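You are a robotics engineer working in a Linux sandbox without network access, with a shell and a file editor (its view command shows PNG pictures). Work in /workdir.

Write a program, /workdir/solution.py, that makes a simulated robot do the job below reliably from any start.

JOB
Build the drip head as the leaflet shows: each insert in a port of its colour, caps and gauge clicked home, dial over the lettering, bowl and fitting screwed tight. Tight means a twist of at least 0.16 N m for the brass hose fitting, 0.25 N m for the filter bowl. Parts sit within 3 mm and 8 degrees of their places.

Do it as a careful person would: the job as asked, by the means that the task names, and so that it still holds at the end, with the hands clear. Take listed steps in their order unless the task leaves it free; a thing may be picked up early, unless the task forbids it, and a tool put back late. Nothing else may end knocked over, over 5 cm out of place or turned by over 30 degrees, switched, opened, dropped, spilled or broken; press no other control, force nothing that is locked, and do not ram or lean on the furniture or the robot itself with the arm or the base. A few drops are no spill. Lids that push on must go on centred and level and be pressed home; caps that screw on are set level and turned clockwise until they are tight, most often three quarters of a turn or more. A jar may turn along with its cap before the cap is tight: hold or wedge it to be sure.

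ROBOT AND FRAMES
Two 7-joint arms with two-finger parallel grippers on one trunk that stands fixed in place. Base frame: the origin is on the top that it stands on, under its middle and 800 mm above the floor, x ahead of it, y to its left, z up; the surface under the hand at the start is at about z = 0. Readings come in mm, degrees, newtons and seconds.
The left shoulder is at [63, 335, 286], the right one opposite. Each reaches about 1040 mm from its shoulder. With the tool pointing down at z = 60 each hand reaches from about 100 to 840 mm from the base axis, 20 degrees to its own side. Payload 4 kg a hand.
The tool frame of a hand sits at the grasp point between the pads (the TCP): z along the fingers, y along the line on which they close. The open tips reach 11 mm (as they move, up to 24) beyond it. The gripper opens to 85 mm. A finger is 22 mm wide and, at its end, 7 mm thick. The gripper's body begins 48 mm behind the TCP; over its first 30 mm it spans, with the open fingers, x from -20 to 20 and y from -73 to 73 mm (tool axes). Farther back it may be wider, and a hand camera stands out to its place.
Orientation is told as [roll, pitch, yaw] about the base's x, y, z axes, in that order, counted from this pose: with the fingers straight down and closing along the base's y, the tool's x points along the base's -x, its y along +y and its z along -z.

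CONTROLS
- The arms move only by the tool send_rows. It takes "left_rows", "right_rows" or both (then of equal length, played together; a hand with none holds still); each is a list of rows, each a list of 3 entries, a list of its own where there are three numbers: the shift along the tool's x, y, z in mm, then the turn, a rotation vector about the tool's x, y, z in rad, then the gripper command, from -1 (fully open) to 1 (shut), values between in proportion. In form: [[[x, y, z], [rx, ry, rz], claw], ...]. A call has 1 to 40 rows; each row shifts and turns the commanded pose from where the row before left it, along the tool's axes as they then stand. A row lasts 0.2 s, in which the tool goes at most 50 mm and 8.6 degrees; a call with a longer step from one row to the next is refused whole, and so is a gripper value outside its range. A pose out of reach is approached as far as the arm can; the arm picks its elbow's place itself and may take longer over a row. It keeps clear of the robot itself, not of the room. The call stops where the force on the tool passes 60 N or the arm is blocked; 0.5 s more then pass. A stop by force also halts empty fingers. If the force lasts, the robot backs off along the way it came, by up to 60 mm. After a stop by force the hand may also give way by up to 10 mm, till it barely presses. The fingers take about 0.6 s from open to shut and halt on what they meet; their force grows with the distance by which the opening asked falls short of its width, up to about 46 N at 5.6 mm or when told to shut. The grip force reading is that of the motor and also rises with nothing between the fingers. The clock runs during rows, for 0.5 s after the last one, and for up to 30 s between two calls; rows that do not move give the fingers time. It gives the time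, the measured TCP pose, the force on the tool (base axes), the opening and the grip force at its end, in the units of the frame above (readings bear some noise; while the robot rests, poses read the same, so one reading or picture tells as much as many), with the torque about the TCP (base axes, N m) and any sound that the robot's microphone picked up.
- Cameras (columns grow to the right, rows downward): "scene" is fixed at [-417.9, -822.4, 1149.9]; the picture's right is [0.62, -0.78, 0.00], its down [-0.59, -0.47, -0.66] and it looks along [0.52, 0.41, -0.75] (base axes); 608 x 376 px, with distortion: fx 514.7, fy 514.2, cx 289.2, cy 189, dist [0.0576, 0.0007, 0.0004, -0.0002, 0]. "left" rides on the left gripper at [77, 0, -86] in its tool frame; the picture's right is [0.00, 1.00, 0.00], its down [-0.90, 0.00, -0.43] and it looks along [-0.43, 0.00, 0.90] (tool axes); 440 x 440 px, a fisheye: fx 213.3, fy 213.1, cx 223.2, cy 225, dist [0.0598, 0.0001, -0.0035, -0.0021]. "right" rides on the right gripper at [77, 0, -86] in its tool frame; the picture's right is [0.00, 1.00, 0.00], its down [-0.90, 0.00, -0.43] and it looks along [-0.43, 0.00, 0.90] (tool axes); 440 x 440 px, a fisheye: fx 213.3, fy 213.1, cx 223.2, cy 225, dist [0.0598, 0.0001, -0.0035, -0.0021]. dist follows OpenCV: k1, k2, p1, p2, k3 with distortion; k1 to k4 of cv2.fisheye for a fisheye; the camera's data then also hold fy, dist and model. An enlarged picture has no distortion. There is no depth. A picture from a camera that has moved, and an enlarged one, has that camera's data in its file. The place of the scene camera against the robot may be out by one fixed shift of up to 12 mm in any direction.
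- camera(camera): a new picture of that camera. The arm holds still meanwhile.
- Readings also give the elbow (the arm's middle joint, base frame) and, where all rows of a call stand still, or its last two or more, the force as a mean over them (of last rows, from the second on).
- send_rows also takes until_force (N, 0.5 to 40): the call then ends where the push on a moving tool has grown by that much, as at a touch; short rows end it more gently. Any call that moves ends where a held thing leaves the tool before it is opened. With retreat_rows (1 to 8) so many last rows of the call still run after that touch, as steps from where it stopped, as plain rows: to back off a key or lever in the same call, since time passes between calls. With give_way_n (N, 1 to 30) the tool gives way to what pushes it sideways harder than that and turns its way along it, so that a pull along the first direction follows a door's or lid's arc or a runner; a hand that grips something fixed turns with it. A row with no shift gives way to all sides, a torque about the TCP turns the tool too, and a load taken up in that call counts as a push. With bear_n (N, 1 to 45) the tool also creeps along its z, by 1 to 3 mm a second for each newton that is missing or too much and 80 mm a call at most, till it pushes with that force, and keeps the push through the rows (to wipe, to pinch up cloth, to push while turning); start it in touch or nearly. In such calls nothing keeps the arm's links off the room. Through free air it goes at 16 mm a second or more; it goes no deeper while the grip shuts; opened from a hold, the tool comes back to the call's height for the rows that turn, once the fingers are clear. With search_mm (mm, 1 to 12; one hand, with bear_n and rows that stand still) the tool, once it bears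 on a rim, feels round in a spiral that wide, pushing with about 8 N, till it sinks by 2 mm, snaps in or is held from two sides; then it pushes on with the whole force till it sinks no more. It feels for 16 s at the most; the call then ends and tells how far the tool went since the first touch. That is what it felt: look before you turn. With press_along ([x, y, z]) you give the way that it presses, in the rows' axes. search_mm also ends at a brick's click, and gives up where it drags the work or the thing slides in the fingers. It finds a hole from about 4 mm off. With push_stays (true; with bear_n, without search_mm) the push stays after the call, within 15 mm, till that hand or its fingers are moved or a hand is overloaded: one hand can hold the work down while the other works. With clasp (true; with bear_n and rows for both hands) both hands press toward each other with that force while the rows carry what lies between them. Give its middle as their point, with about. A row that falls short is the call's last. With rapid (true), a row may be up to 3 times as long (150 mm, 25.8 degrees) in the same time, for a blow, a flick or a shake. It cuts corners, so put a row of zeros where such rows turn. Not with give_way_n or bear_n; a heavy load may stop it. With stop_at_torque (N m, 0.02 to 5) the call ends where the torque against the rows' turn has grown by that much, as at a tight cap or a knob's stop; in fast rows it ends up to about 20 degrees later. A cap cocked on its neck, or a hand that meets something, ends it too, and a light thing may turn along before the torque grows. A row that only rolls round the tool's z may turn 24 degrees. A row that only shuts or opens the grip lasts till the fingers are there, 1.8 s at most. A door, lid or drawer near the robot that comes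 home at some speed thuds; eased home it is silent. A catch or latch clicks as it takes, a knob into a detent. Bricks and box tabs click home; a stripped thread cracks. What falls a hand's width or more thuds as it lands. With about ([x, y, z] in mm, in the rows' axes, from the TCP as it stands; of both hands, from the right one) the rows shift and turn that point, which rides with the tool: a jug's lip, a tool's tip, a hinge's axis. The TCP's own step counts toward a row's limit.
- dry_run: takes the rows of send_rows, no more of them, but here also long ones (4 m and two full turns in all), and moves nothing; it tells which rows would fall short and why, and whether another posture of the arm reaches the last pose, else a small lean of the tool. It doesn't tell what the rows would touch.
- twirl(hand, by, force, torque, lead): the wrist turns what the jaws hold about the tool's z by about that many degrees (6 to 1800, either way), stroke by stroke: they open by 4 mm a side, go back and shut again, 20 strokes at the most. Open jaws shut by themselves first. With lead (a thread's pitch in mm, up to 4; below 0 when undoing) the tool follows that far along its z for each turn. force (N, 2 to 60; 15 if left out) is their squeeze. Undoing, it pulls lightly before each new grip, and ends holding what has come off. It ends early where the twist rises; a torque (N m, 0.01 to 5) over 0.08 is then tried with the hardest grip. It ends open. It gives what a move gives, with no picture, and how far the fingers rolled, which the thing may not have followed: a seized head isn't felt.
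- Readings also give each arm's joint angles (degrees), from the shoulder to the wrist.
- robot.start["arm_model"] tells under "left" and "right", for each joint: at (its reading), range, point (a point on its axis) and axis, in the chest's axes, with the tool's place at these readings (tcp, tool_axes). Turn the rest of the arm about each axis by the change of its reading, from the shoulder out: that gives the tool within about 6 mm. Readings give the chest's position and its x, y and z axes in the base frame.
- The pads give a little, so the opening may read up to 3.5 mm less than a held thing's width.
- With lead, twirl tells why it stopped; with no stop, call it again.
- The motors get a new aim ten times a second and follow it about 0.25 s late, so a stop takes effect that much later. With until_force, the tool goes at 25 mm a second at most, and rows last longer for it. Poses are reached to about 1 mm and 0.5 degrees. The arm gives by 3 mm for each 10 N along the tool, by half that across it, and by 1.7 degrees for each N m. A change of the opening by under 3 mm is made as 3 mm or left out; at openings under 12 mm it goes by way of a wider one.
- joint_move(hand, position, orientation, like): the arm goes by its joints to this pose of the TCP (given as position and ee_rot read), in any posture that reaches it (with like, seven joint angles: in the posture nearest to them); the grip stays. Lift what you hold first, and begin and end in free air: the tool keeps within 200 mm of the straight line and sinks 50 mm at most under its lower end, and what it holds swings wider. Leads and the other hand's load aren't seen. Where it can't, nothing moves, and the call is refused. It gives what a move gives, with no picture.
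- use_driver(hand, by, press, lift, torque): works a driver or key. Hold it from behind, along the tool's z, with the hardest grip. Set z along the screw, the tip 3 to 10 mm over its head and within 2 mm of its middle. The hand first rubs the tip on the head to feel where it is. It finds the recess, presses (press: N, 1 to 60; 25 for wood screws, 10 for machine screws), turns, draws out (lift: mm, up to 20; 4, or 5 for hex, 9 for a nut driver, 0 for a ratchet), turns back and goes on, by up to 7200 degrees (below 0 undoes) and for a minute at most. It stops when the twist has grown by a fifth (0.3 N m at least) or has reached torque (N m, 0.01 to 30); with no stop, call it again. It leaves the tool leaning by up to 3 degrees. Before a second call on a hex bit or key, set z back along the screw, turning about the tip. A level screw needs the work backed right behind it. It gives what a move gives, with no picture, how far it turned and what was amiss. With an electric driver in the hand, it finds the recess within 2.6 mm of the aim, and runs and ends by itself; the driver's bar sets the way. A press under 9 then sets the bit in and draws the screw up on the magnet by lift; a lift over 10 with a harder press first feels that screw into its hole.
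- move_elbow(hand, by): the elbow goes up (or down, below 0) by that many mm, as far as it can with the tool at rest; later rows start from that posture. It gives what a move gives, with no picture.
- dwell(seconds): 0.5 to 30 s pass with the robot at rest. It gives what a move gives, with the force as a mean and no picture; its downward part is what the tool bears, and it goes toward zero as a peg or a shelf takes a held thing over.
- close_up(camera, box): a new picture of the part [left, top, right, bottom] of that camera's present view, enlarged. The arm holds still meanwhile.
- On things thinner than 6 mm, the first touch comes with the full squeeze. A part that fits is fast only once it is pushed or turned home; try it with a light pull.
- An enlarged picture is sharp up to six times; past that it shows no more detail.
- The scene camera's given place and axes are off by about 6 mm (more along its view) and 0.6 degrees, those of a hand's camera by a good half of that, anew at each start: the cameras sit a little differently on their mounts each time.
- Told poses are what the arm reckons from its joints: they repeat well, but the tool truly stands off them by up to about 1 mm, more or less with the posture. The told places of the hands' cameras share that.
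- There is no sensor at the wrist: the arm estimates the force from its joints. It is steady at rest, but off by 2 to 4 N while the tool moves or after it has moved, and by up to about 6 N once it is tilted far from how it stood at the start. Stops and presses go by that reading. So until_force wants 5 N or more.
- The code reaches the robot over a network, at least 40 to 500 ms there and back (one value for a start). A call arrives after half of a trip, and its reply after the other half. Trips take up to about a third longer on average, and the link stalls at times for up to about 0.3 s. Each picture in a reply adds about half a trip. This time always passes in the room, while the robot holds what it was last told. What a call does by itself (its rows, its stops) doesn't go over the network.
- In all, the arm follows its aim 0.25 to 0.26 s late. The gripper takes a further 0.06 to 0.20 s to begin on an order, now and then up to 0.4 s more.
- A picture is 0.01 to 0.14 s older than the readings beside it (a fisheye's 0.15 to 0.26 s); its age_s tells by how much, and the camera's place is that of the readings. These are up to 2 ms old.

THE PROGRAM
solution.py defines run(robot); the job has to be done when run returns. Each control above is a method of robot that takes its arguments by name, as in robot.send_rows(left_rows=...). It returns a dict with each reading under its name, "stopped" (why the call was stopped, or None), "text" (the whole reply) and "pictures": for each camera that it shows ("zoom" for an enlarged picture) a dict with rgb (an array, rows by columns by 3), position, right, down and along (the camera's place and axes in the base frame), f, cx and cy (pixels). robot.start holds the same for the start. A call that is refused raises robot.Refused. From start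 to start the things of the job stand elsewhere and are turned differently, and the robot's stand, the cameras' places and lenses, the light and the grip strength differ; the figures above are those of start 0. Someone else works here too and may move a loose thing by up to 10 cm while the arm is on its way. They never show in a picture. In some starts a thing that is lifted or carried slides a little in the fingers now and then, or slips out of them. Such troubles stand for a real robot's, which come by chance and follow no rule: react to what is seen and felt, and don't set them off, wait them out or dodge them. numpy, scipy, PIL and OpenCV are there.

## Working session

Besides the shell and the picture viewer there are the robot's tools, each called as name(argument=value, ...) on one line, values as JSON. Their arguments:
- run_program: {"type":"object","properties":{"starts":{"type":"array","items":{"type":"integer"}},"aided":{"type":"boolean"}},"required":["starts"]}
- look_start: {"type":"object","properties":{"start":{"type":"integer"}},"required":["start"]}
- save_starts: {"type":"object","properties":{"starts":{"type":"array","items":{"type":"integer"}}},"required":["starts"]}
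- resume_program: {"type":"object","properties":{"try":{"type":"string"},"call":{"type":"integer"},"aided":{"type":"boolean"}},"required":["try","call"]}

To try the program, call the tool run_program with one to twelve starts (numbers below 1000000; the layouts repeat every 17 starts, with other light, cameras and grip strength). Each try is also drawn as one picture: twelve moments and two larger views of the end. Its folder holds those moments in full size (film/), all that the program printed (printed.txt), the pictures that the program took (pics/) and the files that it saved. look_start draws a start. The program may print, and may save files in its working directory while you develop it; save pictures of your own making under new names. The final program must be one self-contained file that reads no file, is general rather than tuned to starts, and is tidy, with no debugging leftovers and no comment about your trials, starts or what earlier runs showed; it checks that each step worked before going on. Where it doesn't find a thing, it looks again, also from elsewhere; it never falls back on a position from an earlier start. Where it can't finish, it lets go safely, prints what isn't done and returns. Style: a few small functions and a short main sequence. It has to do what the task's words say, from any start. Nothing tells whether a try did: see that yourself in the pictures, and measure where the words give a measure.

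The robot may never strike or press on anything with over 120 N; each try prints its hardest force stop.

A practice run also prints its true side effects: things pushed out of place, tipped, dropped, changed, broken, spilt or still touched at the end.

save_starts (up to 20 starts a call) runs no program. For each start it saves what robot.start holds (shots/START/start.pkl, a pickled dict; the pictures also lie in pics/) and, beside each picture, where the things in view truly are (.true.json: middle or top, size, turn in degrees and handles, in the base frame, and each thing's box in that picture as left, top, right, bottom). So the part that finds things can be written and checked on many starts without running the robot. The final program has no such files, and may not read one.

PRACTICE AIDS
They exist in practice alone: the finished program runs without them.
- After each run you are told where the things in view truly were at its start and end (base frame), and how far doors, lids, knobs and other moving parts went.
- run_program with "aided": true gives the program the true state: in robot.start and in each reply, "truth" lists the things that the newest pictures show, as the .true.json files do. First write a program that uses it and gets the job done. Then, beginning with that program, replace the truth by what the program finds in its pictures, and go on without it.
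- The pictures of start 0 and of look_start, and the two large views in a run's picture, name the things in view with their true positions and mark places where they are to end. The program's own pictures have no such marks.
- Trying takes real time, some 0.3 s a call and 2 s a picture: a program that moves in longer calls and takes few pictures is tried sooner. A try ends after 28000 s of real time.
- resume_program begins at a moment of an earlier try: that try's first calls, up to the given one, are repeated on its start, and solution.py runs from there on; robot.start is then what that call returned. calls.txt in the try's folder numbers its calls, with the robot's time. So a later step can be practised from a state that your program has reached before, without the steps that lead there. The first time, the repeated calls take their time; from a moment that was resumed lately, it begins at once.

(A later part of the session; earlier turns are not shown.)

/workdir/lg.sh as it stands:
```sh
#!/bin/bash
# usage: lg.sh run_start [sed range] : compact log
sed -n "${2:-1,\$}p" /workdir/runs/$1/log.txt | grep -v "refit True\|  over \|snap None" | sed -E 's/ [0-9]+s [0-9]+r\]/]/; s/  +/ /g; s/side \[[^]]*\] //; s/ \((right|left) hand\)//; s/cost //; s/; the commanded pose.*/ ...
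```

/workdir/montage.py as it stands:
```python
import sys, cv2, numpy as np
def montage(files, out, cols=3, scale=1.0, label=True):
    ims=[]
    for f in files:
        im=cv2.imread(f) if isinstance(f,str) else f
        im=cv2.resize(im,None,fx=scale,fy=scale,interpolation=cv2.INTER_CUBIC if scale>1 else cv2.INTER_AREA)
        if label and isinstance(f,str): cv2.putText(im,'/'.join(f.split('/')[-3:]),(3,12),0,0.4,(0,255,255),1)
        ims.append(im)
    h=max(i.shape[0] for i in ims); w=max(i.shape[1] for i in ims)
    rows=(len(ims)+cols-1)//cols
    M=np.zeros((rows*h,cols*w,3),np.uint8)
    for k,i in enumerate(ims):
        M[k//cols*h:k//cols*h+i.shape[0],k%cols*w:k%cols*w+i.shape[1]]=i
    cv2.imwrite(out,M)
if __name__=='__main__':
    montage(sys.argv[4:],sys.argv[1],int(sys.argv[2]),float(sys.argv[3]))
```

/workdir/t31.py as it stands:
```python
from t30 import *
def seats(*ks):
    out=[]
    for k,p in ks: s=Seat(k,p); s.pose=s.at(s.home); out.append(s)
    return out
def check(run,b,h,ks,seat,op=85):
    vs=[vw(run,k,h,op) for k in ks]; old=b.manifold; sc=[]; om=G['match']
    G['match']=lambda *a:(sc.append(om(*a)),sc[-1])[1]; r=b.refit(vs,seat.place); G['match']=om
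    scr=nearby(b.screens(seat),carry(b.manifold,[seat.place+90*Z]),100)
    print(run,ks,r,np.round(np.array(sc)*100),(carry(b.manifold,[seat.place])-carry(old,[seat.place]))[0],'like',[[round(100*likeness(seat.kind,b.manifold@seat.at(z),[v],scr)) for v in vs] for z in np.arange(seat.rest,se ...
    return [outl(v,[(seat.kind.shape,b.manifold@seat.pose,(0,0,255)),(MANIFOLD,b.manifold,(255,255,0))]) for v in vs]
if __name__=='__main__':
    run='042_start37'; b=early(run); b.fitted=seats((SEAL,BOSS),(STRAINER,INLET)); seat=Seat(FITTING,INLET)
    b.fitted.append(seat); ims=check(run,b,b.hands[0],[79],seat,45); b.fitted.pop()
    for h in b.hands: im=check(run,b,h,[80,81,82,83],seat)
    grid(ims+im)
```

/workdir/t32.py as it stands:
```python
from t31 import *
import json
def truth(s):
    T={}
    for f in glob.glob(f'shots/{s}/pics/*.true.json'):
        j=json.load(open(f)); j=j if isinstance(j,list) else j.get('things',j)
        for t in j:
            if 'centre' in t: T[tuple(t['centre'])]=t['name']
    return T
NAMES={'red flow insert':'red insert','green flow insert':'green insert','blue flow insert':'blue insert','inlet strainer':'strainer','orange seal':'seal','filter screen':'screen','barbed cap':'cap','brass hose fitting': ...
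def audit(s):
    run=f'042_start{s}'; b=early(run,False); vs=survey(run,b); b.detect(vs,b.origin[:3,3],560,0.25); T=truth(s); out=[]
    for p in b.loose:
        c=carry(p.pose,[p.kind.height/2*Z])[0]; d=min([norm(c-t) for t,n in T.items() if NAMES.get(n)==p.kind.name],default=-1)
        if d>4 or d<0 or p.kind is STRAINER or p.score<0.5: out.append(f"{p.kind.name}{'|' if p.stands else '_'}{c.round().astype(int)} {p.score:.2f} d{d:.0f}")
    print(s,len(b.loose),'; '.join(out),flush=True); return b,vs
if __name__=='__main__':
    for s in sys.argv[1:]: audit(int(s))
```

View /workdir/runs/049_start62/film.png

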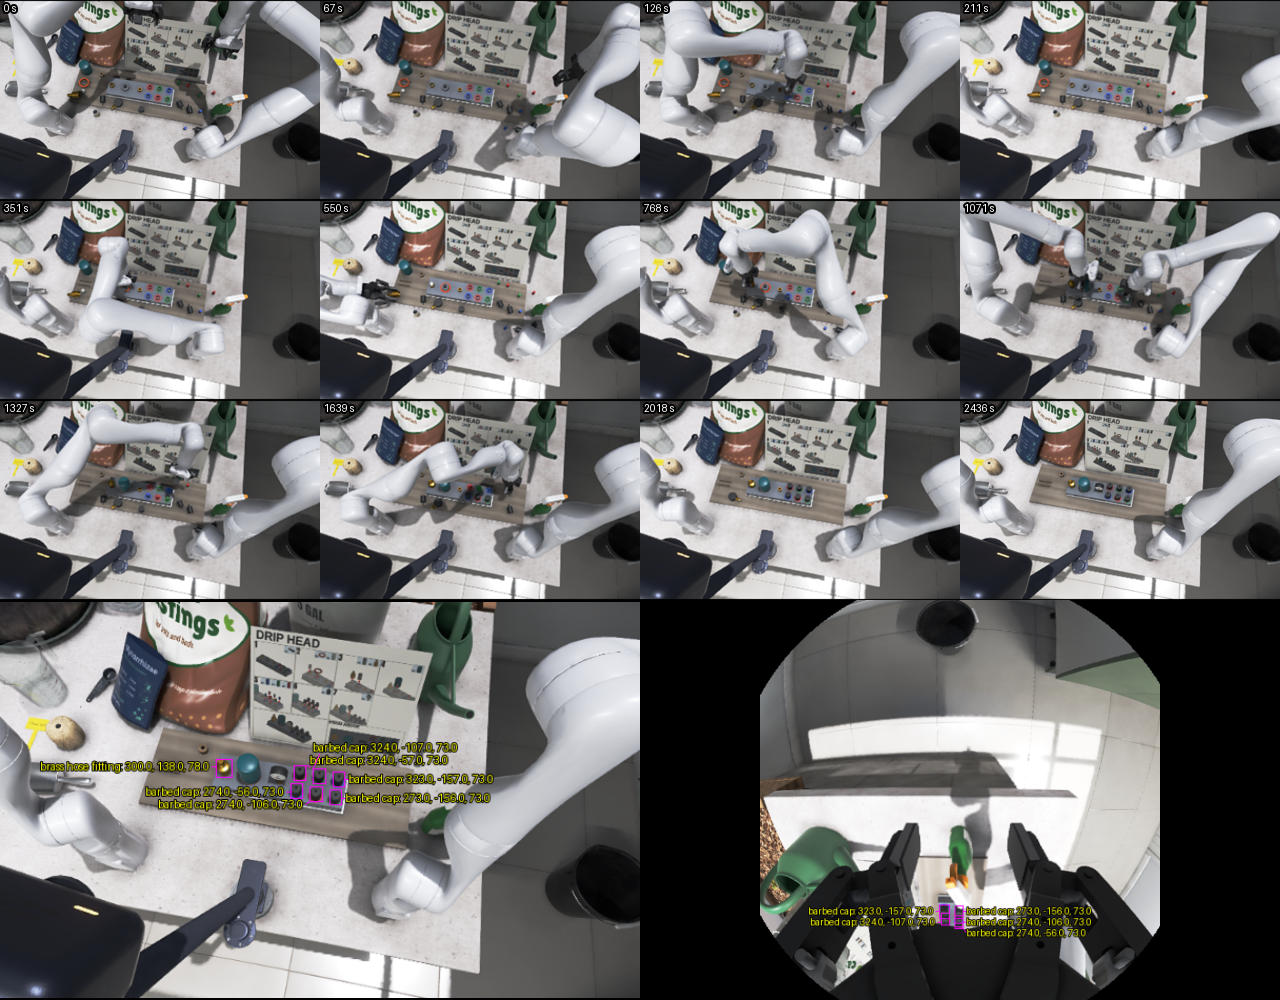

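```bash
cd /workdir && for s in 62 64; do echo == $s; n=$(grep -an "DONE 17" runs/049_start$s/log.txt | head -1 | cut -d: -f1); ./lg.sh 049_start$s "$n,\$" 130 | grep -av "MOVED\|elbow" | head -64; done
```

```text
== 62
[898] DONE 17 cap
[904] gauge [219.9 92.1 23. ] lay right 15.5 (#0, dry 0) t10dy-3 > t10dy105 w44 r7
[905] inspect True n1 0.54 moved 2.2 #108
[909] feel False went 44.2/45 F [-0.1 -0.3 -2.3]
[910] grip 58>38 read 43.2 force 26.6
[916] held 0.43 slid [-0.1 0.3 1.7] rot [-0.2 0.5 -0. ] op 43.2 #109
[920] feel True went 30.4/38 F [-1.1 -0.8 -1.3]
[927] unwind right None
[931] gauge [228.9 230.1 23. ] seat left 5.2 (#0, dry 1) t60uy75 > t30dy180 w44 r7
[932] inspect True n1 0.58 moved 3.6 #110
[935] feel False went 43.9/45 F [1.6 1.2 1.4]
[936] grip 58>38 read 44.0 force 29.8
[941] held 0.66 slid [-3.4 -0.4 1.8] rot [0.3 8.4 0.1] op 44.0 #111
[945] feel True went 5.0/24 F [0.7 -2.4 2.6]
[947] held 0.66 slid [0.4 -0.3 -0.6] rot [0.1 0.6 0.1] op 44.0 #113
[949] feel True went 14.3/24 F [-0.6 0.7 3.2]
[951] held 0.67 slid [0.3 -0.1 -0.3] rot [0. 0.1 0. ] op 44.0 #115
[955] feel True went 4.8/24 F [1. -0.2 2.2]
[957] held 0.67 slid [0. -0. 0.1] rot [-0. -0.2 0. ] op 44.0 #117
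[961] feel True went 5.8/24 F [-0.1 -1.4 1.8]
[963] held 0.67 slid [-0. -0. 0.1] rot [-0. -0.4 0. ] op 44.0 #119
[965] feel True went 13.8/24 F [0.6 1.4 1. ]
[967] held 0.67 slid [0.2 0.2 -0.5] rot [-0.1 0.4 -0.1] op 44.0 #121
[971] feel True went 3.8/24 F [0.9 -0.1 1.5]
[973] held 0.64 slid [0. 0.1 0. ] rot [-0. -0. -0.1] op 44.0 #123
[977] feel True went 4.2/24 F [-0.3 -0.7 3.2]
[979] held 0.66 slid [0.1 -0.1 -0.3] rot [0. 0.2 0. ] op 44.0 #125
[983] feel True went 4.6/24 F [0.1 -1.6 2.3]
[985] held 0.65 slid [-0.1 -0.1 -0.2] rot [0. -0.2 -0. ] op 44.0 #127
[987] feel True went 11.6/24 F [0.2 -0.5 4.4]
[989] held 0.66 slid [-0. -0. 0.] rot [0. 0.1 -0. ] op 44.0 #129
[991] feel True went 3.1/24 F [-0.8 0.1 2.4]
[993] held 0.64 slid [0.1 -0.2 -0.2] rot [0.1 -0. 0. ] op 44.0 #131
[997] feel True went 4.5/24 F [1. -1.2 1.2]
[999] held 0.65 slid [0.1 0.3 0.3] rot [-0.2 0.2 -0.1] op 44.0 #133
[1001] feel True went 4.3/24 F [0.7 -0.5 2.8]
[1003] held 0.64 slid [-0.2 -0.1 -0.1] rot [0.1 -0.4 -0. ] op 44.0 #135
[1005] feel True went 4.1/24 F [0.4 -0.8 2.7]
[1007] held 0.65 slid [0.1 -0. 0. ] rot [0. -0. -0.] op 44.0 #137
[1011] feel True went 4.8/24 F [0.5 0.4 2.5]
[1012] >>> Trying again: the gauge does not go into its seat.
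[1019] feel True went 29.2/65 F [1.7 -0.9 3.3]
[1047] seated False 4 [21. 21.] #141
[1054] gauge [230.7 230.4 20.8] lay right 22.8 (#0, dry 0) t6dy-107 > t0y-105 w44 r7
[1055] inspect True n1 0.53 moved 1.7 #142
[1057] feel False went 45.2/45 F [-2.1 0. -1.6]
[1058] grip 58>38 read 44.0 force 30.0
[1062] held 0.52 slid [-0.4 -0.2 -1.8] rot [0.1 10.1 0.1] op 44.0 #143
[1066] feel True went 29.0/38 F [-1.2 -0.5 -1.4]
[1075] gauge [228.6 231.5 23. ] seat left 9.2 (#0, dry 0) t60uy75 > t30dy180 w44 r7
[1076] inspect True n1 0.58 moved 2.7 #144
[1079] feel False went 44.7/45 F [1.5 1.3 1.6]
[1080] grip 58>38 read 44.0 force 29.6
[1085] held 0.66 slid [-3.6 -0.6 1.6] rot [0.5 8. 0. ] op 44.0 #145
[1089] feel True went 18.0/24 F [2.8 -0.9 3.2]
[1092] seated True 1 [58.] #147
[1114] press leftt1y-15 121.6:1 120.7:9 119.5:17 [-0.9 2.2 16.9] 
[1114] DONE 18 gauge
[1120] FINAL bowl None
[1120] FINAL gauge None
[1122] end
== 64
[1223] DONE 17 cap
[1231] gauge [124.5 70.9 10. ] seat left 8.5 (#0, dry 0) t60uy-64 > t30dy-180 w44 r7
[1232] inspect True n1 0.64 moved 3.4 #135
[1236] feel False went 46.3/45 F [0. -1.1 -0.6]
[1237] grip 58>38 read 44.2 force 22.6
[1242] held 0.54 slid [-4. -0.5 -0. ] rot [0.2 2. 0.1] op 43.5 #136
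[1244] feel True went 4.8/24 F [-2.7 0.5 0.1]
[1246] held 0.54 slid [-0.1 -0.1 0.3] rot [0.1 -0.7 0. ] op 43.5 #138
[1250] feel True went 5.7/24 F [-1. -0.8 -0.5]
[1252] held 0.57 slid [0.2 0.1 -0.1] rot [-0.1 0.2 -0.1] op 43.5 #140
[1254] feel True went 5.9/24 F [-0.9 -0.9 -0.2]
[1256] held 0.56 slid [-0.1 -0.1 0.1] rot [0. -0.1 -0. ] op 43.2 #142
[1260] feel True went 4.7/24 F [-0.6 -0.1 1.1]
[1262] held 0.57 slid [0.2 0.2 -0.1] rot [-0.1 0.3 -0.1] op 43.2 #144
[1266] feel True went 4.5/24 F [0.7 -0.8 1.1]
[1268] held 0.56 slid [-0.1 -0.3 0.1] rot [0.1 -0.5 0.1] op 43.2 #146
[1271] feel True went 5.8/24 F [-2. 0.8 -1.3]
[1273] held 0.56 slid [0.1 -0.1 -0.8] rot [0. 0.4 -0. ] op 43.2 #148
[1276] feel True went 5.3/24 F [-1.1 0.3 -0.8]
[1278] held 0.57 slid [0. 0.1 0.4] rot [-0.1 -0.2 -0. ] op 43.2 #150
[1280] feel True went 6.6/24 F [-1.6 1. -1. ]
[1282] held 0.57 slid [-0.2 -0.1 -0.3] rot [0. 0. -0.] op 43.2 #152
[1286] feel True went 5.1/24 F [-0.5 -0.1 -1.2]
[1288] held 0.57 slid [-0.1 0.1 0.2] rot [-0.1 0.1 -0. ] op 43.2 #154
[1290] feel True went 5.4/24 F [-1.6 -0.1 -0.8]
[1292] held 0.57 slid [0. -0.1 -0.3] rot [0. 0.1 -0. ] op 43.2 #156
[1296] feel True went 5.4/24 F [-2.7 -0.9 -0.9]
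[1298] held 0.57 slid [-0.2 0.1 0.2] rot [-0. -0.1 -0. ] op 43.2 #158
[1300] feel True went 5.5/24 F [-0.5 -0.9 -0.7]
[1302] held 0.57 slid [-0.1 0.1 0.1] rot [-0.1 -0.1 -0. ] op 43.2 #160
[1304] feel True went 5.3/24 F [-1.5 -0.4 -0.4]
[1306] held 0.57 slid [0.4 -0.2 -0.2] rot [0.1 0.7 0.1] op 43.2 #162
[1310] feel True went 5.2/24 F [-0.8 0.4 -0.4]
[1311] >>> Trying again: the gauge does not go into its seat.
[1313] outlet [127.5 63.9 52.4] [0. 30.]
[1318] feel True went 29.4/53 F [-1.7 0.7 -1. ]
[1349] seated False 4 [14. 15.] #166
[1353] gauge [123.9 68. 7.3] seat left 12.7 (#0, dry 0) t60uy-63 > t30dy180 w44 r7
[1354] inspect False n1 0.68 moved 9.4 #167
[1360] gauge [124.6 70.4 7.3] lay right 17.5 (#0, dry 0) t17dy156 > t20dy-150 w44 r7
[1361] inspect False n2 0.63 moved 6.1 #168
[1364] gauge [124.1 69.8 7.5] lay right 16.9 (#0, dry 0) t16dy161 > t20dy-150 w44 r7
[1365] inspect False n3 0.60 moved 6.7 #169
[1370] gauge [123.6 68.3 8. ] seat right 6.1 (#0, dry 0) t57uy-54 > t30dy180 w44 r7
[1371] inspect True n4 0.62 moved 5.5 #170
[1375] feel False went 44.5/45 F [-0.8 -2.9 -0.1]
[1376] grip 58>38 read 44.5 force 22.1
[1381] held 0.52 slid [-0.4 0.5 -0.7] rot [-0.4 -0.4 -0.1] op 44.5 #171
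[1385] feel True went 5.1/24 F [-0.8 -0.8 1.3]
[1387] held 0.62 slid [-1.2 -0.2 1.8] rot [0. 7.7 0.2] op 44.5 #173
[1390] feel True went 5.2/24 F [-0.6 -1.4 -0.4]
[1392] held 0.61 slid [0.2 -0.3 -0.6] rot [0.1 0.2 0.2] op 44.5 #175
[1395] feel True went 5.9/24 F [-0.3 -1.3 0.2]
[1397] held 0.63 slid [0.1 0.2 -0.3] rot [-0.2 0. 0.1] op 44.5 #177
[1399] feel True went 15.6/24 F [0.2 -0.7 -1.1]
[1402] seated True 1 [62.] #179
[1407] unwind right None
[1431] press leftt1y-15 121.3:-0 121.0:6 120.6:12 119.9:20 [-3.4 2.7 19.7] 
[1431] DONE 18 gauge
[1437] FINAL bowl None
[1437] FINAL gauge None
[1439] end
```

```bash
cd /workdir && grep -an "force" runs/049_start65/log.txt | grep -av "grip" | cut -c1-200 | head; 
```

```text
437:[1273 2368s 3641r]     ! snap stopped in row 1 (left hand): the force on the tool passed its limit at 60 N (the readings are from after the stop); the commanded pose is now the measured one
```

```bash
cd /workdir && ./lg.sh 049_start65 "425,445" 200; cat src/55_find.py
```

```text
[1231] inspect False n3 0.66 moved 1.4 #139 #140
[1234] gauge [363. 117.8 61.6] seat left 2.0 (#0, dry 0) t0y-1 > t0y0 w44 r7
[1235] inspect True n4 0.62 moved 0.3 #141
[1239] feel False went 46.2/45 F [1.2 0.9 0.6]
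[1240] grip 58>38 read 43.5 force 23.0
[1244] held 0.50 slid [-0.2 -0.1 0.4] rot [0.1 -0.9 0.1] op 43.5 #142
[1247] feel True went 19.3/24 F [-0.9 1.4 0.7]
[1250] seated True 1 [55.] #144
[1273] ! snap stopped in row 1: the force on the tool passed its limit at 60 N (the readings are from after the stop)
[1274] press leftt1y-14 121.9:0 121.2:7 121.1:16 120.6:22 120.2:-0 [0. 2.7 -0.4] 
[1274] DONE 18 gauge
[1280] FINAL bowl None
[1280] FINAL gauge None
[1282] end


# ---------------------------------------------------------------- finding things

def scan(shape, rests, spots, views, screens, blur):
    """For each spot, the best agreement of the views with any of the rests there, and which."""
    sums, counts = np.zeros((len(rests), len(spots))), np.zeros(len(spots))
    cells = spots[:, :2] // 110 @ (1, 100)
    for cell in np.unique(cells):
        inside = np.flatnonzero(cells == cell)
        middle = spots[inside].mean(0)
        for view in views:
            seen = inside[view.shows(spots[inside] + 25 * Z, 10)]
            seen = seen[~hidden(spots[seen] + 25 * Z, view.eye, screens, range(0, 300, 20))]
            if len(seen):
                counts[seen] += 1
                shifts = spots[seen] - middle
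                sums[:, seen] += [sweep(shape, pose(middle) @ T, shifts, view, blur) for T in rests]
    return sums.max(0) / (counts + 0.3), sums.argmax(0)


def peaks(spots, scores, count, apart):
    """The indices of the best spots that lie apart from one another."""
    scores, found = scores.copy(), []
    while len(found) < count and scores.max(initial=0) > 0:
        found.append(scores.argmax())
        scores[norm(spots[:, :2] - spots[found[-1], :2], axis=1) < apart] = 0
    return found


def find_manifold(views):
    """The pose under which all nine round features of the manifold lie on round edges."""
    xs, ys = np.arange(100, 500, 2.5), np.arange(-850, 600, 2.5)
    spots = lattice(xs, ys, [0])
    scores = scan(Shape(turned(*PORT)), [np.eye(4)], spots, views, [], 1.4)[0]
    guesses = np.array([pose(spots[i]) @ turn(Z, heading) @ pose(-port) for port in PORTS
                        for i in peaks(spots, scores, 4, 25) for heading in range(360)])
    cells = (carry(guesses, [*PORTS, SOCKET, BOSS, INLET]) - spots[0])[..., :2] / 2.5
    means = ndimage.map_coordinates(scores.reshape(len(xs), -1), cells.T, order=1).mean(0)
    return guesses[means.argmax()] if means.max() > 0.4 else None


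def find_sprayer(views, place):
    """The solids of the spray bottle near a place, found by its green body and orange nozzle."""
    green, orange, oval = (127, 0.25), (35, 0.3), circle(1, 0, 0.4)[0]
    marks = [(oval * (22, 38, 0) + 65 * Z, green, 2), (oval * (30, 48, 0) + 65 * Z, green, -1),
             (lattice((-6, 0, 6), (-56, -46), [218]), orange, 1),
             (lattice((-6, 6), (-62, -40), [218]), orange, -0.5)]
    best = pose(place)
    for shifts, headings in ((patch(140, 7), range(0, 360, 15)), (patch(8, 1), range(-14, 15, 2))):
        guesses = np.array([best @ pose(shift) for shift in shifts])
        guesses = np.concatenate([guesses @ turn(Z, heading) for heading in headings])
        scores = sum(weight * view.tint(carry(guesses, points), colour).mean(1)
                     for view in views for points, colour, weight in marks)
        best = guesses[np.argmax(scores)]
    return placed(best, SPRAYER) if np.max(scores) > 0.5 * len(views) else []


def sightings(views, manifold, reach, slack):
    """For each view that shows the manifold: points on it, and the pixels at which they appear."""
    for view in views:
        frame = pose(view.target(58))
        tries = pivoted(manifold, frame, Z, (-slack / 3, 0, slack / 3))
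        fit = shifted(MANIFOLD, tries, [view], patch(reach, 1))
        fit = refine(MANIFOLD, fit, [view], frame, slack * np.array([1, 1, 1, 0.2, 0.2, 0.4]))
        if match(MANIFOLD, fit, view) > 0.35:
            points = view.trace(MANIFOLD, fit, 15, [])[0]
            yield view, carry(inv(fit), points), view.pixels(points), view.scale(frame[:3, 3])


def fit_mount(hand, views, manifold):
    """Corrects a camera's mount so that its views agree about the manifold's pose; gives that.

    All points of a view share the error of the arm's pose, so that each view counts only once.
    """
    def adopt(guess):
        hand.mount = nudge(np.eye(4), guess[:6])
        return manifold @ pose((*guess[6:8], 0)) @ turn(Z, guess[8])

    def misses(guess):
        T = adopt(guess)
        gaps = [(view.pixels(carry(T, points)) - pixels).ravel() / scale / 0.4
                for view, points, pixels, scale in seen]
        gaps = [gap / np.sqrt(len(gap) / 2 * np.hypot(1, gap / 2)) for gap in gaps]
        return np.concatenate(gaps + [guess[:6] / (4, 4, 8, 0.3, 0.3, 0.2)])

    guess = np.zeros(9)
    for reach, slack in ((12, 4), (2, 1), (0, 0.5)):
        seen = list(sightings(views, adopt(guess), reach, slack))
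        if len(seen) < 4:
            raise Trouble(f"the {hand.side} camera does not make out the manifold")
        guess = optimize.least_squares(misses, guess).x
    return adopt(guess)


def port_colours(manifold, views):
    """The colour of each port; there are two of each."""
    names = 2 * list(HUES)
    tints = np.zeros((len(PORTS), len(names)))
    for view in views:
        for row, port in zip(tints, PORTS):
            ring = carry(manifold, port + circle(16.5, DECK, 5)[0])
            if view.shows(ring).all():
                row += [view.tint(ring, INSERTS[name].colour).mean() for name in names]
    return [names[k] for k in optimize.linear_sum_assignment(-tints)[1]]


def likeness(kind, T, views, screens):
    """How well the views bear out a part at that pose, in outline and colour."""
    scores, weights = [0], [0.1]
    for view in views:
        points, normals = view.trace(kind.shape, T, 1.5, screens)
        if len(points) > 20:
            outline = view.agreement(points, normals, 0.4, patch(0.5, 0.5)).max()
            colour = view.tint(carry(T, kind.marks), kind.colour).mean()
            scores.append(outline * min(1, 0.2 + 1.3 * colour))
            weights.append(len(points) / len(view.trace(kind.shape, T, 1.5)[0]))
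    return np.average(scores, weights=weights)


def dial_forward(T, views):
    """The gauge's pose, turned round if the ticks of its dial show on the other side."""
    evidence = 0
    for view in views:
        facing = T[:3, 0] @ unit(view.eye - Part(GAUGE, T).centre)
        face = T @ pose(GAUGE.middle * Z) @ turn(Y, np.copysign(90, facing))
        rings = carry(face, [circle(r, 10, r / 30)[0] for r in (14, 15, 16, 17)])
        if abs(facing) > 0.2 and view.shows(rings).all():
            evidence += facing * np.clip(np.log(view.stripes(rings) / 0.062 + 0.01), -1, 1)
    return T @ turn(Z, 180 * (evidence > 0.03))


def scored(kind, T, views, screens):
    score = likeness(kind, T, views, screens)
    return Part(kind, dial_forward(T, views) if kind is GAUGE else T, score)


def fit_resting(kind, T, views, screens, reach):
    """A part near that pose, fitted as one that rests on something level."""
    part = Part(kind, T)
    turns = [0] if part.stands and kind is not GAUGE else range(-12, 13, 4)
    tries = pivoted(T, pose(part.centre), Z, turns)
    T = shifted(kind.shape, tries, views, patch(reach, 1), screens)
    lean = 0.02 if part.stands else 1.0
    T = refine(kind.shape, T, views, pose(Part(kind, T).centre), (3, 3, 0.2, lean, lean, 5),
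               screens, (2, 1.2, 0.8, 0.6))
    return scored(kind, T, views, screens)


def fit_leaning(part, views, screens):
    """A part, fitted anew as one that is propped up by an edge or by other things."""
    kind, frame = part.kind, pose(part.centre) @ turn(Z, compass(part.pose[:3, 2]))
    rolls = (-16, 0, 16) if kind is GAUGE else [0]
    tilts = patch(42, 12) if kind is SEAL else lattice(rolls, range(-30, 31, 10), (-14, 0, 14))
    tries = [nudge(frame, (0, 0, 0, *tilt)) @ part.pose for tilt in tilts]
    shifts = np.concatenate([patch(7.5, 1.5) + z * Z for z in range(-8, 17, 2)])
    T = shifted(kind.shape, tries, views, shifts, screens, 1.0)
    T = refine(kind.shape, T, views, pose(Part(kind, T).centre), (5, 5, 5, 8, 8, 8),
               screens, (4, 3, 3, 2, 1.2, 0.8))
    return scored(kind, T, views, screens)


def sense(kind, T, view):
    """How well a stem's colour or the bowl's ribs bear out the way in which a lying part points."""
    if kind in STEMS:
        low, high, colour = STEMS[kind]
        return 0.2 * view.tint(carry(T, np.linspace(low * Z, high * Z, 6)), colour).mean()
    a = np.radians(compass(carry(inv(T), [view.eye])[0])) + np.linspace(-1, 1, 110)
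    arc = kind.radius * np.stack([np.cos(a), np.sin(a), 0 * a], -1)
    bands = np.array([[carry(T, arc + z * Z) for z in range(low, low + 8)] for low in (54, 12)])
    ribs, smooth = map(view.stripes, bands)
    return 0.2 * (ribs - smooth) / (ribs + smooth + 0.01) * view.shows(bands).all()


def fit_pointing(part, views, screens, reach, margin):
    """A lying part, taken to point another way where that fits better by the margin."""
    def support(T):
        return np.mean([sense(kind, T, view) for view in views])

    kind, middle = part.kind, part.pose @ pose(part.kind.middle * Z)
    if part.stands or len(kind.ends) == 2 or part.score < 0.2:
        return part
    tries = pivoted(part.pose, middle, X, [180])
    if kind is GAUGE:
        tries = [T for T in pivoted(part.pose, middle, X, range(20, 341, 10)) if T[2, 2] < 0.45]
    other = fit_resting(kind, max(tries, key=support), views, screens, reach)
    better = other.score + support(other.pose) > part.score + support(part.pose) + margin
    return other if better else part


def fit_loose(kind, T, views, screens, reach, margin):
    """A loose part near that pose, whichever way it points or leans."""
    seen = fit_pointing(fit_resting(kind, T, views, screens, reach), views, screens, reach, margin)
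    doubtful = 0.15 < seen.score < (0.75 if kind is SEAL else 0 if seen.stands else 0.6)
    if doubtful and np.ptp([view.told for view in views], axis=0).max() > 50:
        leaning = fit_leaning(seen, views, screens)
        if kind is SEAL or not leaning.stands:
            spin = turn(Z, compass(leaning.pose[:3, 2]) - compass(seen.pose[:3, 2]))
            level = pose(leaning.centre * FLAT) @ spin @ pose(-seen.centre * FLAT) @ seen.pose
            seen = max(seen, fit_resting(kind, level, views, screens, 4), key=lambda p: p.score)
            seen = leaning if leaning.score > seen.score + 0.08 else seen
            seen = fit_pointing(seen, views, screens, reach, margin)
    return seen


def fit_held(kind, T, view, screens):
    """A part near that pose, fitted as one that may have slid or tipped between the pads."""
    tool, play = view.hand.pose, round(kind.radius / 4)
    shifts = lattice(range(-play, play + 1), [0], range(-3 - play, 15)) @ tool[:3, :3].T
    slid = shifted(kind.shape, pivoted(T, tool, Y, (0, -8, 8)), [view], shifts, screens)
    fits = [refine(kind.shape, start, [view], tool, (0.3, 0.2, 2, 0.3, 1, 0.3), screens)
            for start in (T, slid)]
    scores = [likeness(kind, fit, [view], screens) for fit in fits]
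    best = int(scores[1] > scores[0] + 0.08)
    return Part(kind, fits[best], scores[best])


def tinted(kind, spots, views):
    """How far each spot shows the kind's colour, on average over the views."""
    marks = kind.marks if kind is SEAL else lattice([0], [0], (8, 16, 24))
    sums, counts = np.zeros(len(spots)), np.full(len(spots), 0.01)
    for view in views:
        seen = view.shows(spots + 15 * Z)
        if seen.any():
            sums[seen] += view.tint(spots[seen, None] + marks, kind.colour).mean(1)
            counts[seen] += 1
    return sums / counts


def candidates(kind, rests, spots, views, screens):
    """The likeliest places of a kind of part among the spots, each fitted to the views."""
    tint = tinted(kind, spots, views) if kind.colour != GREY else np.ones(len(spots))
    spots, tint = spots[tint > 0.2], tint[tint > 0.2]
    scores, which = scan(kind.shape, rests, spots, views, screens, kind.step / 2)
    for i in peaks(spots, scores * np.minimum(0.2 + tint, 1), 2 * kind.count + 5, kind.radius + 4):
        near = [view for view in views if view.shows(spots[i] + 25 * Z)]
        sights = np.concatenate([np.linspace(spots[i], view.eye, 12) for view in near])
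        T = pose(spots[i]) @ rests[which[i]]
        yield fit_loose(kind, T, near, nearby(screens, sights, 70), 5, 0)
```

```bash
cd /workdir && python3 sh.py 049_start64 135 136 138 171 173 177 && cat src/40_sight.py
```

```text
# ---------------------------------------------------------------- seeing

GREY, BLACK = "grey", "black"


def sample(image, pixels):
    """The values of a picture at the pixels, in any number."""
    count = pixels.size // 2
    rows = np.resize(np.float32(pixels), (count // 256 + 1, 256, 2))
    values = cv2.remap(image, rows, None, cv2.INTER_LINEAR, borderMode=cv2.BORDER_REPLICATE)
    return np.float32(values).reshape(rows.size // 2, -1)[:count].reshape(*pixels.shape[:-1], -1)


class View:
    """An enlarged picture of a hand's camera."""

    def __init__(self, picture, hand):
        self.hand, self.told = hand, camera_pose(picture)
        self.focal, self.centre = picture["f"], np.array([picture["cx"], picture["cy"]])
        self.size = np.array(picture["rgb"].shape[1::-1])
        self.soft = cv2.GaussianBlur(np.uint8(picture["rgb"]), (0, 0), 1.5)
        window = int(45 * self.scale(self.target(20)))
        self.light = ndimage.maximum_filter(self.soft.max(-1), window).clip(1)
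        self.tone = np.sqrt(np.float32(picture["rgb"]) + 4)
        self.fingers = placed(hand.pose, finger_solids(hand.read("opening")))

    @property
    def camera(self):
        return self.told @ self.hand.mount

    @property
    def eye(self):
        return self.camera[:3, 3]

    def rays(self, vectors):
        lens = np.array([[self.focal, 0, self.centre[0]], [0, self.focal, self.centre[1]], Z])
        return vectors @ (self.camera[:3, :3] @ lens.T)

    def pixels(self, points):
        rays = self.rays(points - self.eye)
        return rays[..., :2] / np.maximum(rays[..., 2:], 1)

    def shows(self, points, margin=0):
        pixels = self.pixels(points)
        return ((pixels > margin) & (pixels < self.size - 1 - margin)).all(-1)

    def target(self, height):
        """The point at that height in the middle of the picture."""
        ray = self.camera[:3, :3] @ [*((self.size / 2 - self.centre) / self.focal), 1]
        return self.eye + ray * (height - self.camera[2, 3]) / ray[2]

    def scale(self, point):
        """Pixels to the millimetre at that point."""
        return self.focal / max((point - self.eye) @ self.camera[:3, 2], 1)

    @functools.lru_cache(32)
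    def field(self, blur):
        """The direction of the edges as a doubled angle; its length is 1 on a clear edge."""
        tone = cv2.GaussianBlur(self.tone, (0, 0), blur)
        dx = cv2.Sobel(tone, -1, 1, 0, ksize=1, scale=blur / 2)
        dy = cv2.Sobel(tone, -1, 0, 1, ksize=1, scale=blur / 2)
        xx, xy, yy = (np.einsum("ijk,ijk->ij", a, b) for a, b in ((dx, dx), (dx, dy), (dy, dy)))
        energy = np.maximum(xx + yy, 0.35 * cv2.GaussianBlur(xx + yy, (0, 0), 1.5 * blur)) + 0.01
        return np.dstack([(xx - yy) / energy, 2 * xy / energy])

    def tint(self, points, colour):
        """How like a colour the picture is at the points, from 0 to 1."""
        pixels = self.pixels(points)
        rgb = sample(self.soft, pixels)
        saturation = np.ptp(rgb, axis=-1) / (rgb.max(-1) + 12)
        if colour in (GREY, BLACK):
            dark = np.clip((0.9 - rgb.max(-1) / sample(self.light, pixels)[..., 0]) / 0.2, 0, 1)
            return np.clip((0.3 - saturation) / 0.12, 0, 1) * (dark if colour == BLACK else 1)
        hue = cv2.cvtColor(rgb.reshape(1, -1, 3), cv2.COLOR_RGB2HSV)[0, :, 0]
        off = np.abs((hue.reshape(saturation.shape) - colour[0] + 180) % 360 - 180)
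        return np.clip((26 - off) / 12, 0, 1) * np.clip(2 * saturation / colour[1] - 1, 0, 1)

    def stripes(self, arcs):
        """How finely striped the picture is along some arcs that run side by side."""
        tone = sample(self.tone, self.pixels(arcs)).mean((0, 2))
        return np.abs(tone - ndimage.median_filter(tone, 9)).mean()

    def trace(self, shape, T, spacing, screens=None):
        """A shape's outline in this view: points in space and their normals in the picture."""
        inverse = inv(T)
        points, tangents = shape.outline(carry(inverse, [self.eye])[0], spacing)
        points, tangents = carry(T, points), tangents @ T[:3, :3].T
        if screens is not None:
            seen = self.shows(points, 3) & ~hidden(points, self.eye, self.fingers + screens)
            points, tangents = points[seen], tangents[seen]
        along = unit(self.pixels(points + 0.1 * tangents) - self.pixels(points))
        return points, along[:, ::-1] * (1, -1)

    def agreement(self, points, normals, blur, shifts=np.zeros((1, 3))):
        """How well edges in the picture follow an outline under each of the shifts."""
        if len(points) < 10:
            return np.zeros(len(shifts))
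        nx, ny = normals.T
        doubled = np.stack([nx * nx - ny * ny, 2 * nx * ny], -1)
        doubled = np.float32(doubled - doubled.mean(0)).ravel()
        u, v, w = (np.float32(self.rays(points - self.eye)).T[:, None]
                   + np.float32(self.rays(shifts)).T[..., None])
        field = self.field(max(1, round(2 * blur * self.scale(points[0])) / 2))
        found = cv2.remap(field, u / w, v / w, cv2.INTER_LINEAR)
        return found.reshape(len(shifts), -1) @ doubled / max(doubled @ doubled, 0.7 * len(points))

    def edges(self, pixels, normals, reach):
        """How far along its normal each pixel is from the likeliest edge, and how sure that is."""
        steps = np.arange(-reach - 1.5, reach + 1.6, 0.5)
        tone = sample(cv2.GaussianBlur(self.tone, (0, 0), 1.0),
                      pixels[:, None] + steps[:, None] * normals[:, None])
        slope = norm(tone[:, 2:] - tone[:, :-2], axis=-1)
        before, here, after, steps = slope[:, :-2], slope[:, 1:-1], slope[:, 2:], steps[2:-2]
        peaks = here * (here >= np.maximum(before, after))
        best = np.arange(len(pixels)), (np.sqrt(peaks) * np.exp(-(steps / reach) ** 2)).argmax(1)
        bend = np.maximum(2 * here[best] - before[best] - after[best], 1e-6)
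        offsets = steps[best[1]] + 0.25 * np.clip((after[best] - before[best]) / bend, -1, 1)
        return offsets, np.clip((peaks[best] - 0.05) / 0.2, 0, 1)


def nudge(frame, change):
    """A small shift and turn, told in the axes of `frame`."""
    return frame @ pose(change[:3]) @ turn(change[3:]) @ inv(frame)


def refine(shape, T, views, frame, spread, screens=(), reaches=(3, 2, 1.2, 0.8, 0.6)):
    """Fits a pose to the edges; `spread` is how far it may shift and turn in `frame`."""
    change, prior = np.zeros(6), 1 / np.square(spread)
    for reach in reaches:
        now = nudge(frame, change)
        slopes, gaps, weights = [np.zeros((0, 6))], [[]], [[]]
        for view in views:
            points, normals = view.trace(shape, now @ T, 1.5, list(screens))
            if len(points) > 5:
                pixels, scale = view.pixels(points), view.scale(points[0])
                offsets, sure = view.edges(pixels, normals, max(reach * scale, 2))
                steps = np.array([nudge(frame, change + 0.01 * e) for e in np.eye(6)])
                moved = view.pixels(carry(steps @ inv(now), points)) - pixels
                slopes.append((moved * normals).sum(-1).T / 0.01 / scale)
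                gaps.append(offsets / scale)
                weights.append(sure * min(scale / 3, 1) ** 2)
        slopes, gaps, weights = map(np.concatenate, (slopes, gaps, weights))
        step = np.zeros(6)
        for _ in range(6):
            trust = 4 * weights / (1 + ((gaps - slopes @ step) / (0.35 * reach)) ** 2)
            step = np.linalg.solve(slopes.T * trust @ slopes + np.diag(prior),
                                   slopes.T @ (trust * gaps) - prior * change)
        change += step
    return nudge(frame, change) @ T


def match(shape, T, view, screens=()):
    """How well a view bears out a pose: near 1 at best, near 0 if there is nothing."""
    return view.agreement(*view.trace(shape, T, 1.5, list(screens)), 0.4)[0]


def sweep(shape, T, shifts, view, blur, screens=None):
    """The agreement of a view with a pose under each of many small shifts."""
    return view.agreement(*view.trace(shape, T, 2.5 * blur, screens), blur, shifts)


def shifted(shape, tries, views, shifts, screens=(), blur=0.8):
    """The best of some poses, each under all of the shifts."""
    scores = np.array([sum(sweep(shape, T, shifts, view, blur, list(screens)) for view in views)
                       for T in tries])
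    which, where = np.unravel_index(scores.argmax(), scores.shape)
    return pose(shifts[where]) @ tries[which]
```

View /workdir/v/a.png

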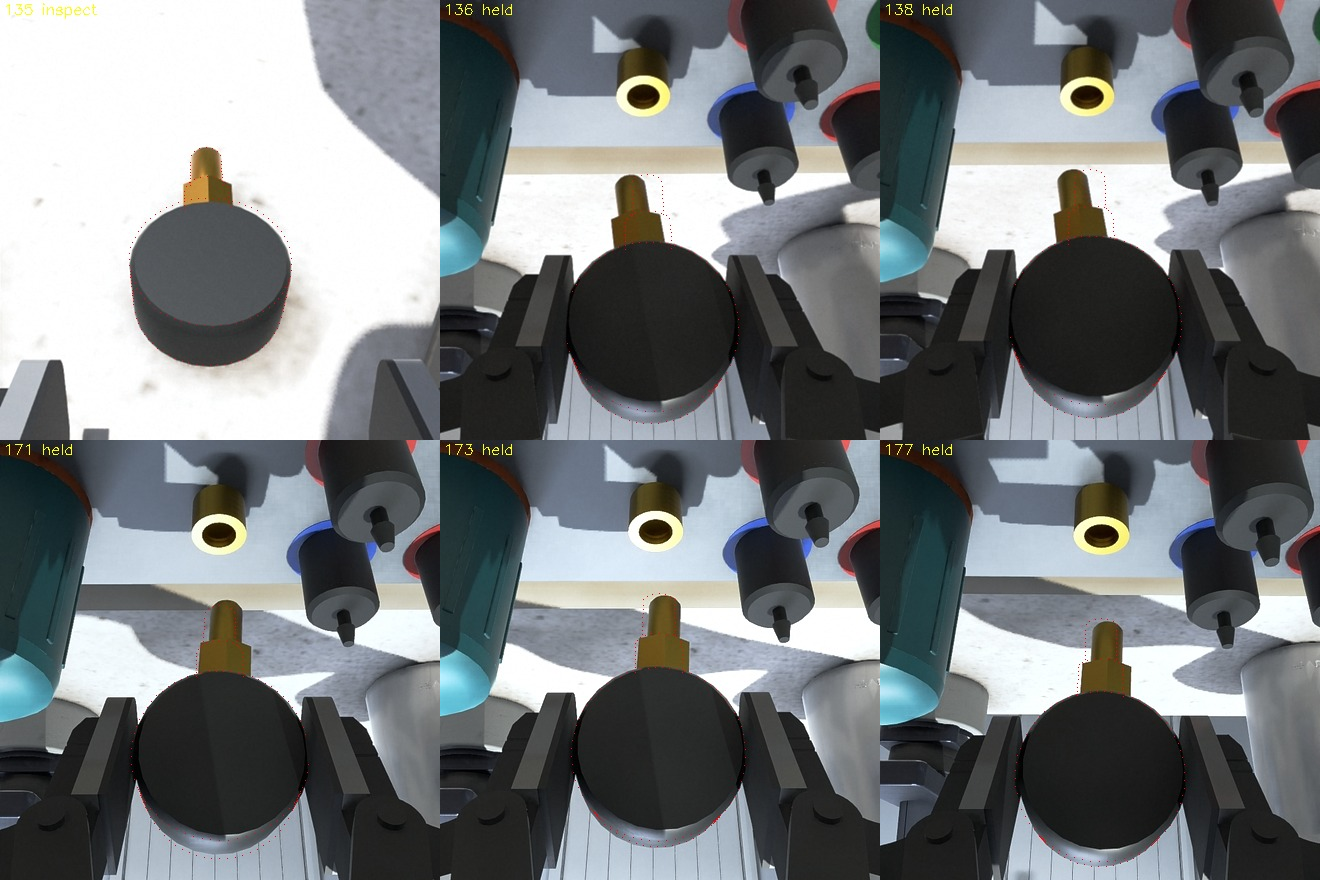

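```bash
cd /workdir && cat t8.py t40.py | head -90; ls runs/049_start64/pics | sed -n '1,4p;$p'; ls runs/049_start64/pics | wc -l; n=$(grep -an "found strainer \[403" runs/049_start64/log.txt | head -1 | cut -d: -f1); ./lg.sh 049_start64 "$n,\$" 130 | grep -av "MOVED\|elbow\|outlet\|found [^s]" | head -30
```

```text
import sys,time,pickle
from offl import *
g=lib(); globals().update(g)
class Un(pickle.Unpickler):
    def persistent_load(s,p): return [k for k in KINDS if k.name==p[1]][0] if p[0]=='k' else None if p[0]=='r' else globals()[p[1]]
def load(f):
    c,step,col,d=Un(open(f,'rb')).load(); b=Bench.__new__(Bench); d.pop('floors',None); b.__dict__.update(d); [p.__dict__.setdefault('stops',[]) for p in d['loose']]; [h.__dict__.setdefault('camera',h.__dict__.get('eye')) for h in b.hands]; return b
def tl(T): return f"t{angle(T[:3,2],-Z):.0f}{'u' if T[2,0]>0.05 else 'd' if T[2,0]<-0.05 else ''}y{tilt_and_yaw(T)[1]:.0f}"
def show(b,p,seat,n=1):
    t=time.time(); ms=plan(b,p,seat)
    print(p.kind.name,p.centre.round(),'|' if p.stands else '_',len(ms),f'{time.time()-t:.1f}s',[f"{m.purpose} {m.hand.side} {m.cost:.1f} hold{m.hold.cost:.1f} {tl(p.pose@m.hold.tool)}>{tl(m.goals[0]@m.hold.tool)} {m.goals[0][:2,3].round()}" for m in ms[:n]])
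if __name__=='__main__':
    b=load('runs/029_start9/state01.pkl'); b.scenery=TRUNK+b.scenery[len(TRUNK):]
    p=[p for p in b.loose if p.kind is STRAINER][0]
    show(b,p,Seat(STRAINER,INLET))
    p.pose=pose((53,20,0))@STRAINER.lying(110); show(b,p,Seat(STRAINER,INLET),2)
    for p in b.loose:
        if p.kind in (CAP,*INSERTS.values()): show(b,p,Seat(p.kind,PORTS[1]))
from t32 import *
class Pk(pickle.Pickler):
    def persistent_id(s,o): return ('k',o.name) if isinstance(o,Kind) else ('r',0) if isinstance(o,R) else ('c',o.__name__) if isinstance(o,type) and o.__name__ in ('Bench','Hand','Part','Seat') else None
for n in ('Bench','Hand','Part','Seat'): G[n].__module__='__main__'
for s in map(int,sys.argv[1:]):
    run=f'042_start{s}'; b=early(run,False); h=b.hands[1]
    b.sprayer=find_sprayer([vw(run,k,h) for k in range(6,10)],carry(b.origin @ BOARD[0], [(0, -BOARD[1][1] - 70, 0)])[0] * FLAT); b.lay_out(b.origin)
    vs=survey(run,b); b.detect(vs,b.origin[:3,3],560,0.25)
    Pk(open(f'exp/b{s}.pkl','wb')).dump((0,0,None,b.__dict__)); T=truth(s); out=[]
    for p in b.loose:
        c=carry(p.pose,[p.kind.height/2*Z])[0]; d=min([norm(c-t) for t,n in T.items() if NAMES.get(n)==p.kind.name],default=-1)
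        if d>4 or p.kind is STRAINER or p.score<0.5: out.append(f"{p.kind.name}{'|' if p.stands else '_'}{c.round().astype(int)} {p.score:.2f} d{d:.0f}")
    print(s,len(b.loose),'; '.join(out),flush=True)
000_left.json
000_left.png
000_right.json
000_right.png
996_zoom.png
598sed: -e expression #1, char 1: unknown command: ','
```

```bash
cd /workdir && cat t32.py offl.py | head -70; ./lg.sh 049_start64 "1,\$" 130 | grep -av "MOVED\|elbow\|outlet\|found [^s]\|found s[ec]" | awk '/\[452\]/{f=1} f' | head -30; ls runs/049_start64/pics | sort -n | sed -n '1,14p' | tr '\n' ' '
```

```text
from t31 import *
import json
def truth(s):
    T={}
    for f in glob.glob(f'shots/{s}/pics/*.true.json'):
        j=json.load(open(f)); j=j if isinstance(j,list) else j.get('things',j)
        for t in j:
            if 'centre' in t: T[tuple(t['centre'])]=t['name']
    return T
NAMES={'red flow insert':'red insert','green flow insert':'green insert','blue flow insert':'blue insert','inlet strainer':'strainer','orange seal':'seal','filter screen':'screen','barbed cap':'cap','brass hose fitting':'fitting','filter bowl':'bowl','pressure gauge':'gauge'}
def audit(s):
    run=f'042_start{s}'; b=early(run,False); vs=survey(run,b); b.detect(vs,b.origin[:3,3],560,0.25); T=truth(s); out=[]
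    for p in b.loose:
        c=carry(p.pose,[p.kind.height/2*Z])[0]; d=min([norm(c-t) for t,n in T.items() if NAMES.get(n)==p.kind.name],default=-1)
        if d>4 or d<0 or p.kind is STRAINER or p.score<0.5: out.append(f"{p.kind.name}{'|' if p.stands else '_'}{c.round().astype(int)} {p.score:.2f} d{d:.0f}")
    print(s,len(b.loose),'; '.join(out),flush=True); return b,vs
if __name__=='__main__':
    for s in sys.argv[1:]: audit(int(s))
import pickle,glob,sys,numpy as np,cv2,types
from montage import montage
def lib():
    g={}
    exec(compile(''.join(open(f).read() for f in sorted(glob.glob('/workdir/'+__import__('os').environ.get('SRC','src')+'/[1-8]*.py'))),'lib','exec'),g)
    return g
def data(s):
    return pickle.load(open(sorted(glob.glob(f'/workdir/runs/*_start{s}/data.pkl'))[-1],'rb'))
class FakeHand:
    def __init__(s,side): s.side=side; s.mount=np.eye(4)
    def read(s,n): return s.opening
def views(d,View):
    H={s:FakeHand(s) for s in ('left','right')}; out=[]
    for v in d['views']:
        h=H[v['side']]; h.pose=v['pose']; h.opening=v['opening']
        w=View(v['pic'],h); w.tag=v['tag']; w.tool=v['pose']; w.truth=v['truth']; out.append(w)
    return H,out
def draw(view,items,scale=1,img=None):
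    im=cv2.resize(view.rgb[:,:,::-1].astype(np.uint8),None,fx=scale,fy=scale,interpolation=cv2.INTER_CUBIC) if img is None else img
    for shape,T,col in items:
        p,n=view.trace(shape,T,2.0/scale,[])
        for u in view.pixels(p): cv2.circle(im,(int(round((u[0]+.5)*scale-.5)),int(round((u[1]+.5)*scale-.5))),0,col,-1)
    return im
def calibrated(s,View):
    d=data(s); H,V=views(d,View)
    if 'mounts' in d: m,M=d['mounts'],d['M']
    else: m,M=pickle.load(open('/workdir/calib.pkl','rb'))[s]
    for k in H: H[k].mount=m[k]
    return d,H,[v for v in V if v.tag=='survey'],M
_lib=lib
def lib():
    g=_lib(); g['KINDS']=[g[k] for k in 'SEAL STRAINER SCREEN FITTING BOWL CAP GAUGE'.split()]+list(g['INSERTS'].values()); return g
[452] found strainer [403.1 -493. 27. ] | 0.59 err [227.1 -529. 13. ] tilt 0
[456] strainer [403.1 -493. 27. ] seat right 3.0 (#0, dry 0) t20dy-45 > t20dy-75 w16 r7
[457] inspect ? n1 0.16 moved 16.0 err [242.5 -524.9 13. ] tilt 0 #29
[457] >>> Trying again: the strainer is not where it was seen.
[489] seated True 4 [71.] err [122.6 -48.8 49. ] tilt 0 #32
[498] press leftt0y-15 80.2:1 77.1:0 71.4:0 [-0.1 -0.6 0.1] err [122.4 -48.8 49. ] tilt 0
[514] STILL MISSING strainer near [403.1 -493. 27. ] [([176.0, 36.0, 14.0], 0)]
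[579] found strainer [264.1 29.3 27. ] | 0.44 err [88.1 -6.7 13. ] tilt 0
[582] strainer [264.1 29.3 27. ] seat left 3.8 (#0, dry 0) t0y90 > t0y90 w16 r7
[589] inspect ? n3 0.18 moved 12.2 err [100.3 -5.6 13. ] tilt 0 #37 #38
[589] >>> Trying again: the strainer is not where it was seen.
[615] seated True 4 [71.] err [122.6 -48.8 49. ] tilt 0 #41
[626] press leftt0y-15 80.3:-1 77.3:-1 72.7:-1 70.1:-1 [-1.1 0.7 -0.7] err [122.4 -48.9 49. ] tilt 0
[642] found strainer [175.9 35.9 14. ] | 0.65 err [-0.1 -0.1 -0. ] tilt 0
[645] strainer [175.9 35.9 14. ] seat right 1.7 (#0, dry 0) t0y150 > t0y-90 w16 r7
[646] inspect True n1 0.73 moved 0.5 err [-0.6 -0. -0. ] tilt 0 #47
[650] feel False went 45.7/45 F [-0.3 -1.7 0. ]
[651] grip 30>10 read 16.0 force 22.2
[655] held 0.79 slid [-0.1 -0.3 0.5] rot [0.1 -0.2 0. ] op 15.7 err [-0.8 -0.6 -0.9] tilt 0 #48
[659] feel False went 18.1/18 F [0.7 -1.3 -0.5]
[662] seated True 1 [64.] err [-0.3 0.1 -0. ] tilt 0 #50
[662] DONE 2 strainer
[668] fitting [117.7 254.4 16.6] stand left 9.7 (#0, dry 0) t52uy30 > t40dy75 w33.4 r7
[669] inspect True n1 0.72 moved 1.7 err [0.1 0. -0.4] tilt 90 #51
[673] feel False went 46.4/45 F [0.5 0.8 -1.5]
[674] grip 47>27 read 33.9 force 29.7
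[679] held 0.68 slid [-0.8 -0.5 0.6] rot [0.1 -0.7 0.3] op 33.9 err [1. 0.4 0.9] tilt 0 #52
[683] feel True went 30.1/38 F [-1. -0.5 0.9]
[689] unwind left None
[692] fitting [227. 155.6 29. ] seat right 1.3 (#0, dry 0) t0y-15 > t0y103 w33.4 r7
000_left.json 000_left.png 000_right.json 000_right.png 000_scene.json 000_scene.png 010_zoom.json 010_zoom.png 011_zoom.json 011_zoom.png 014_zoom.json 014_zoom.png 016_zoom.json 016_zoom.png 
```

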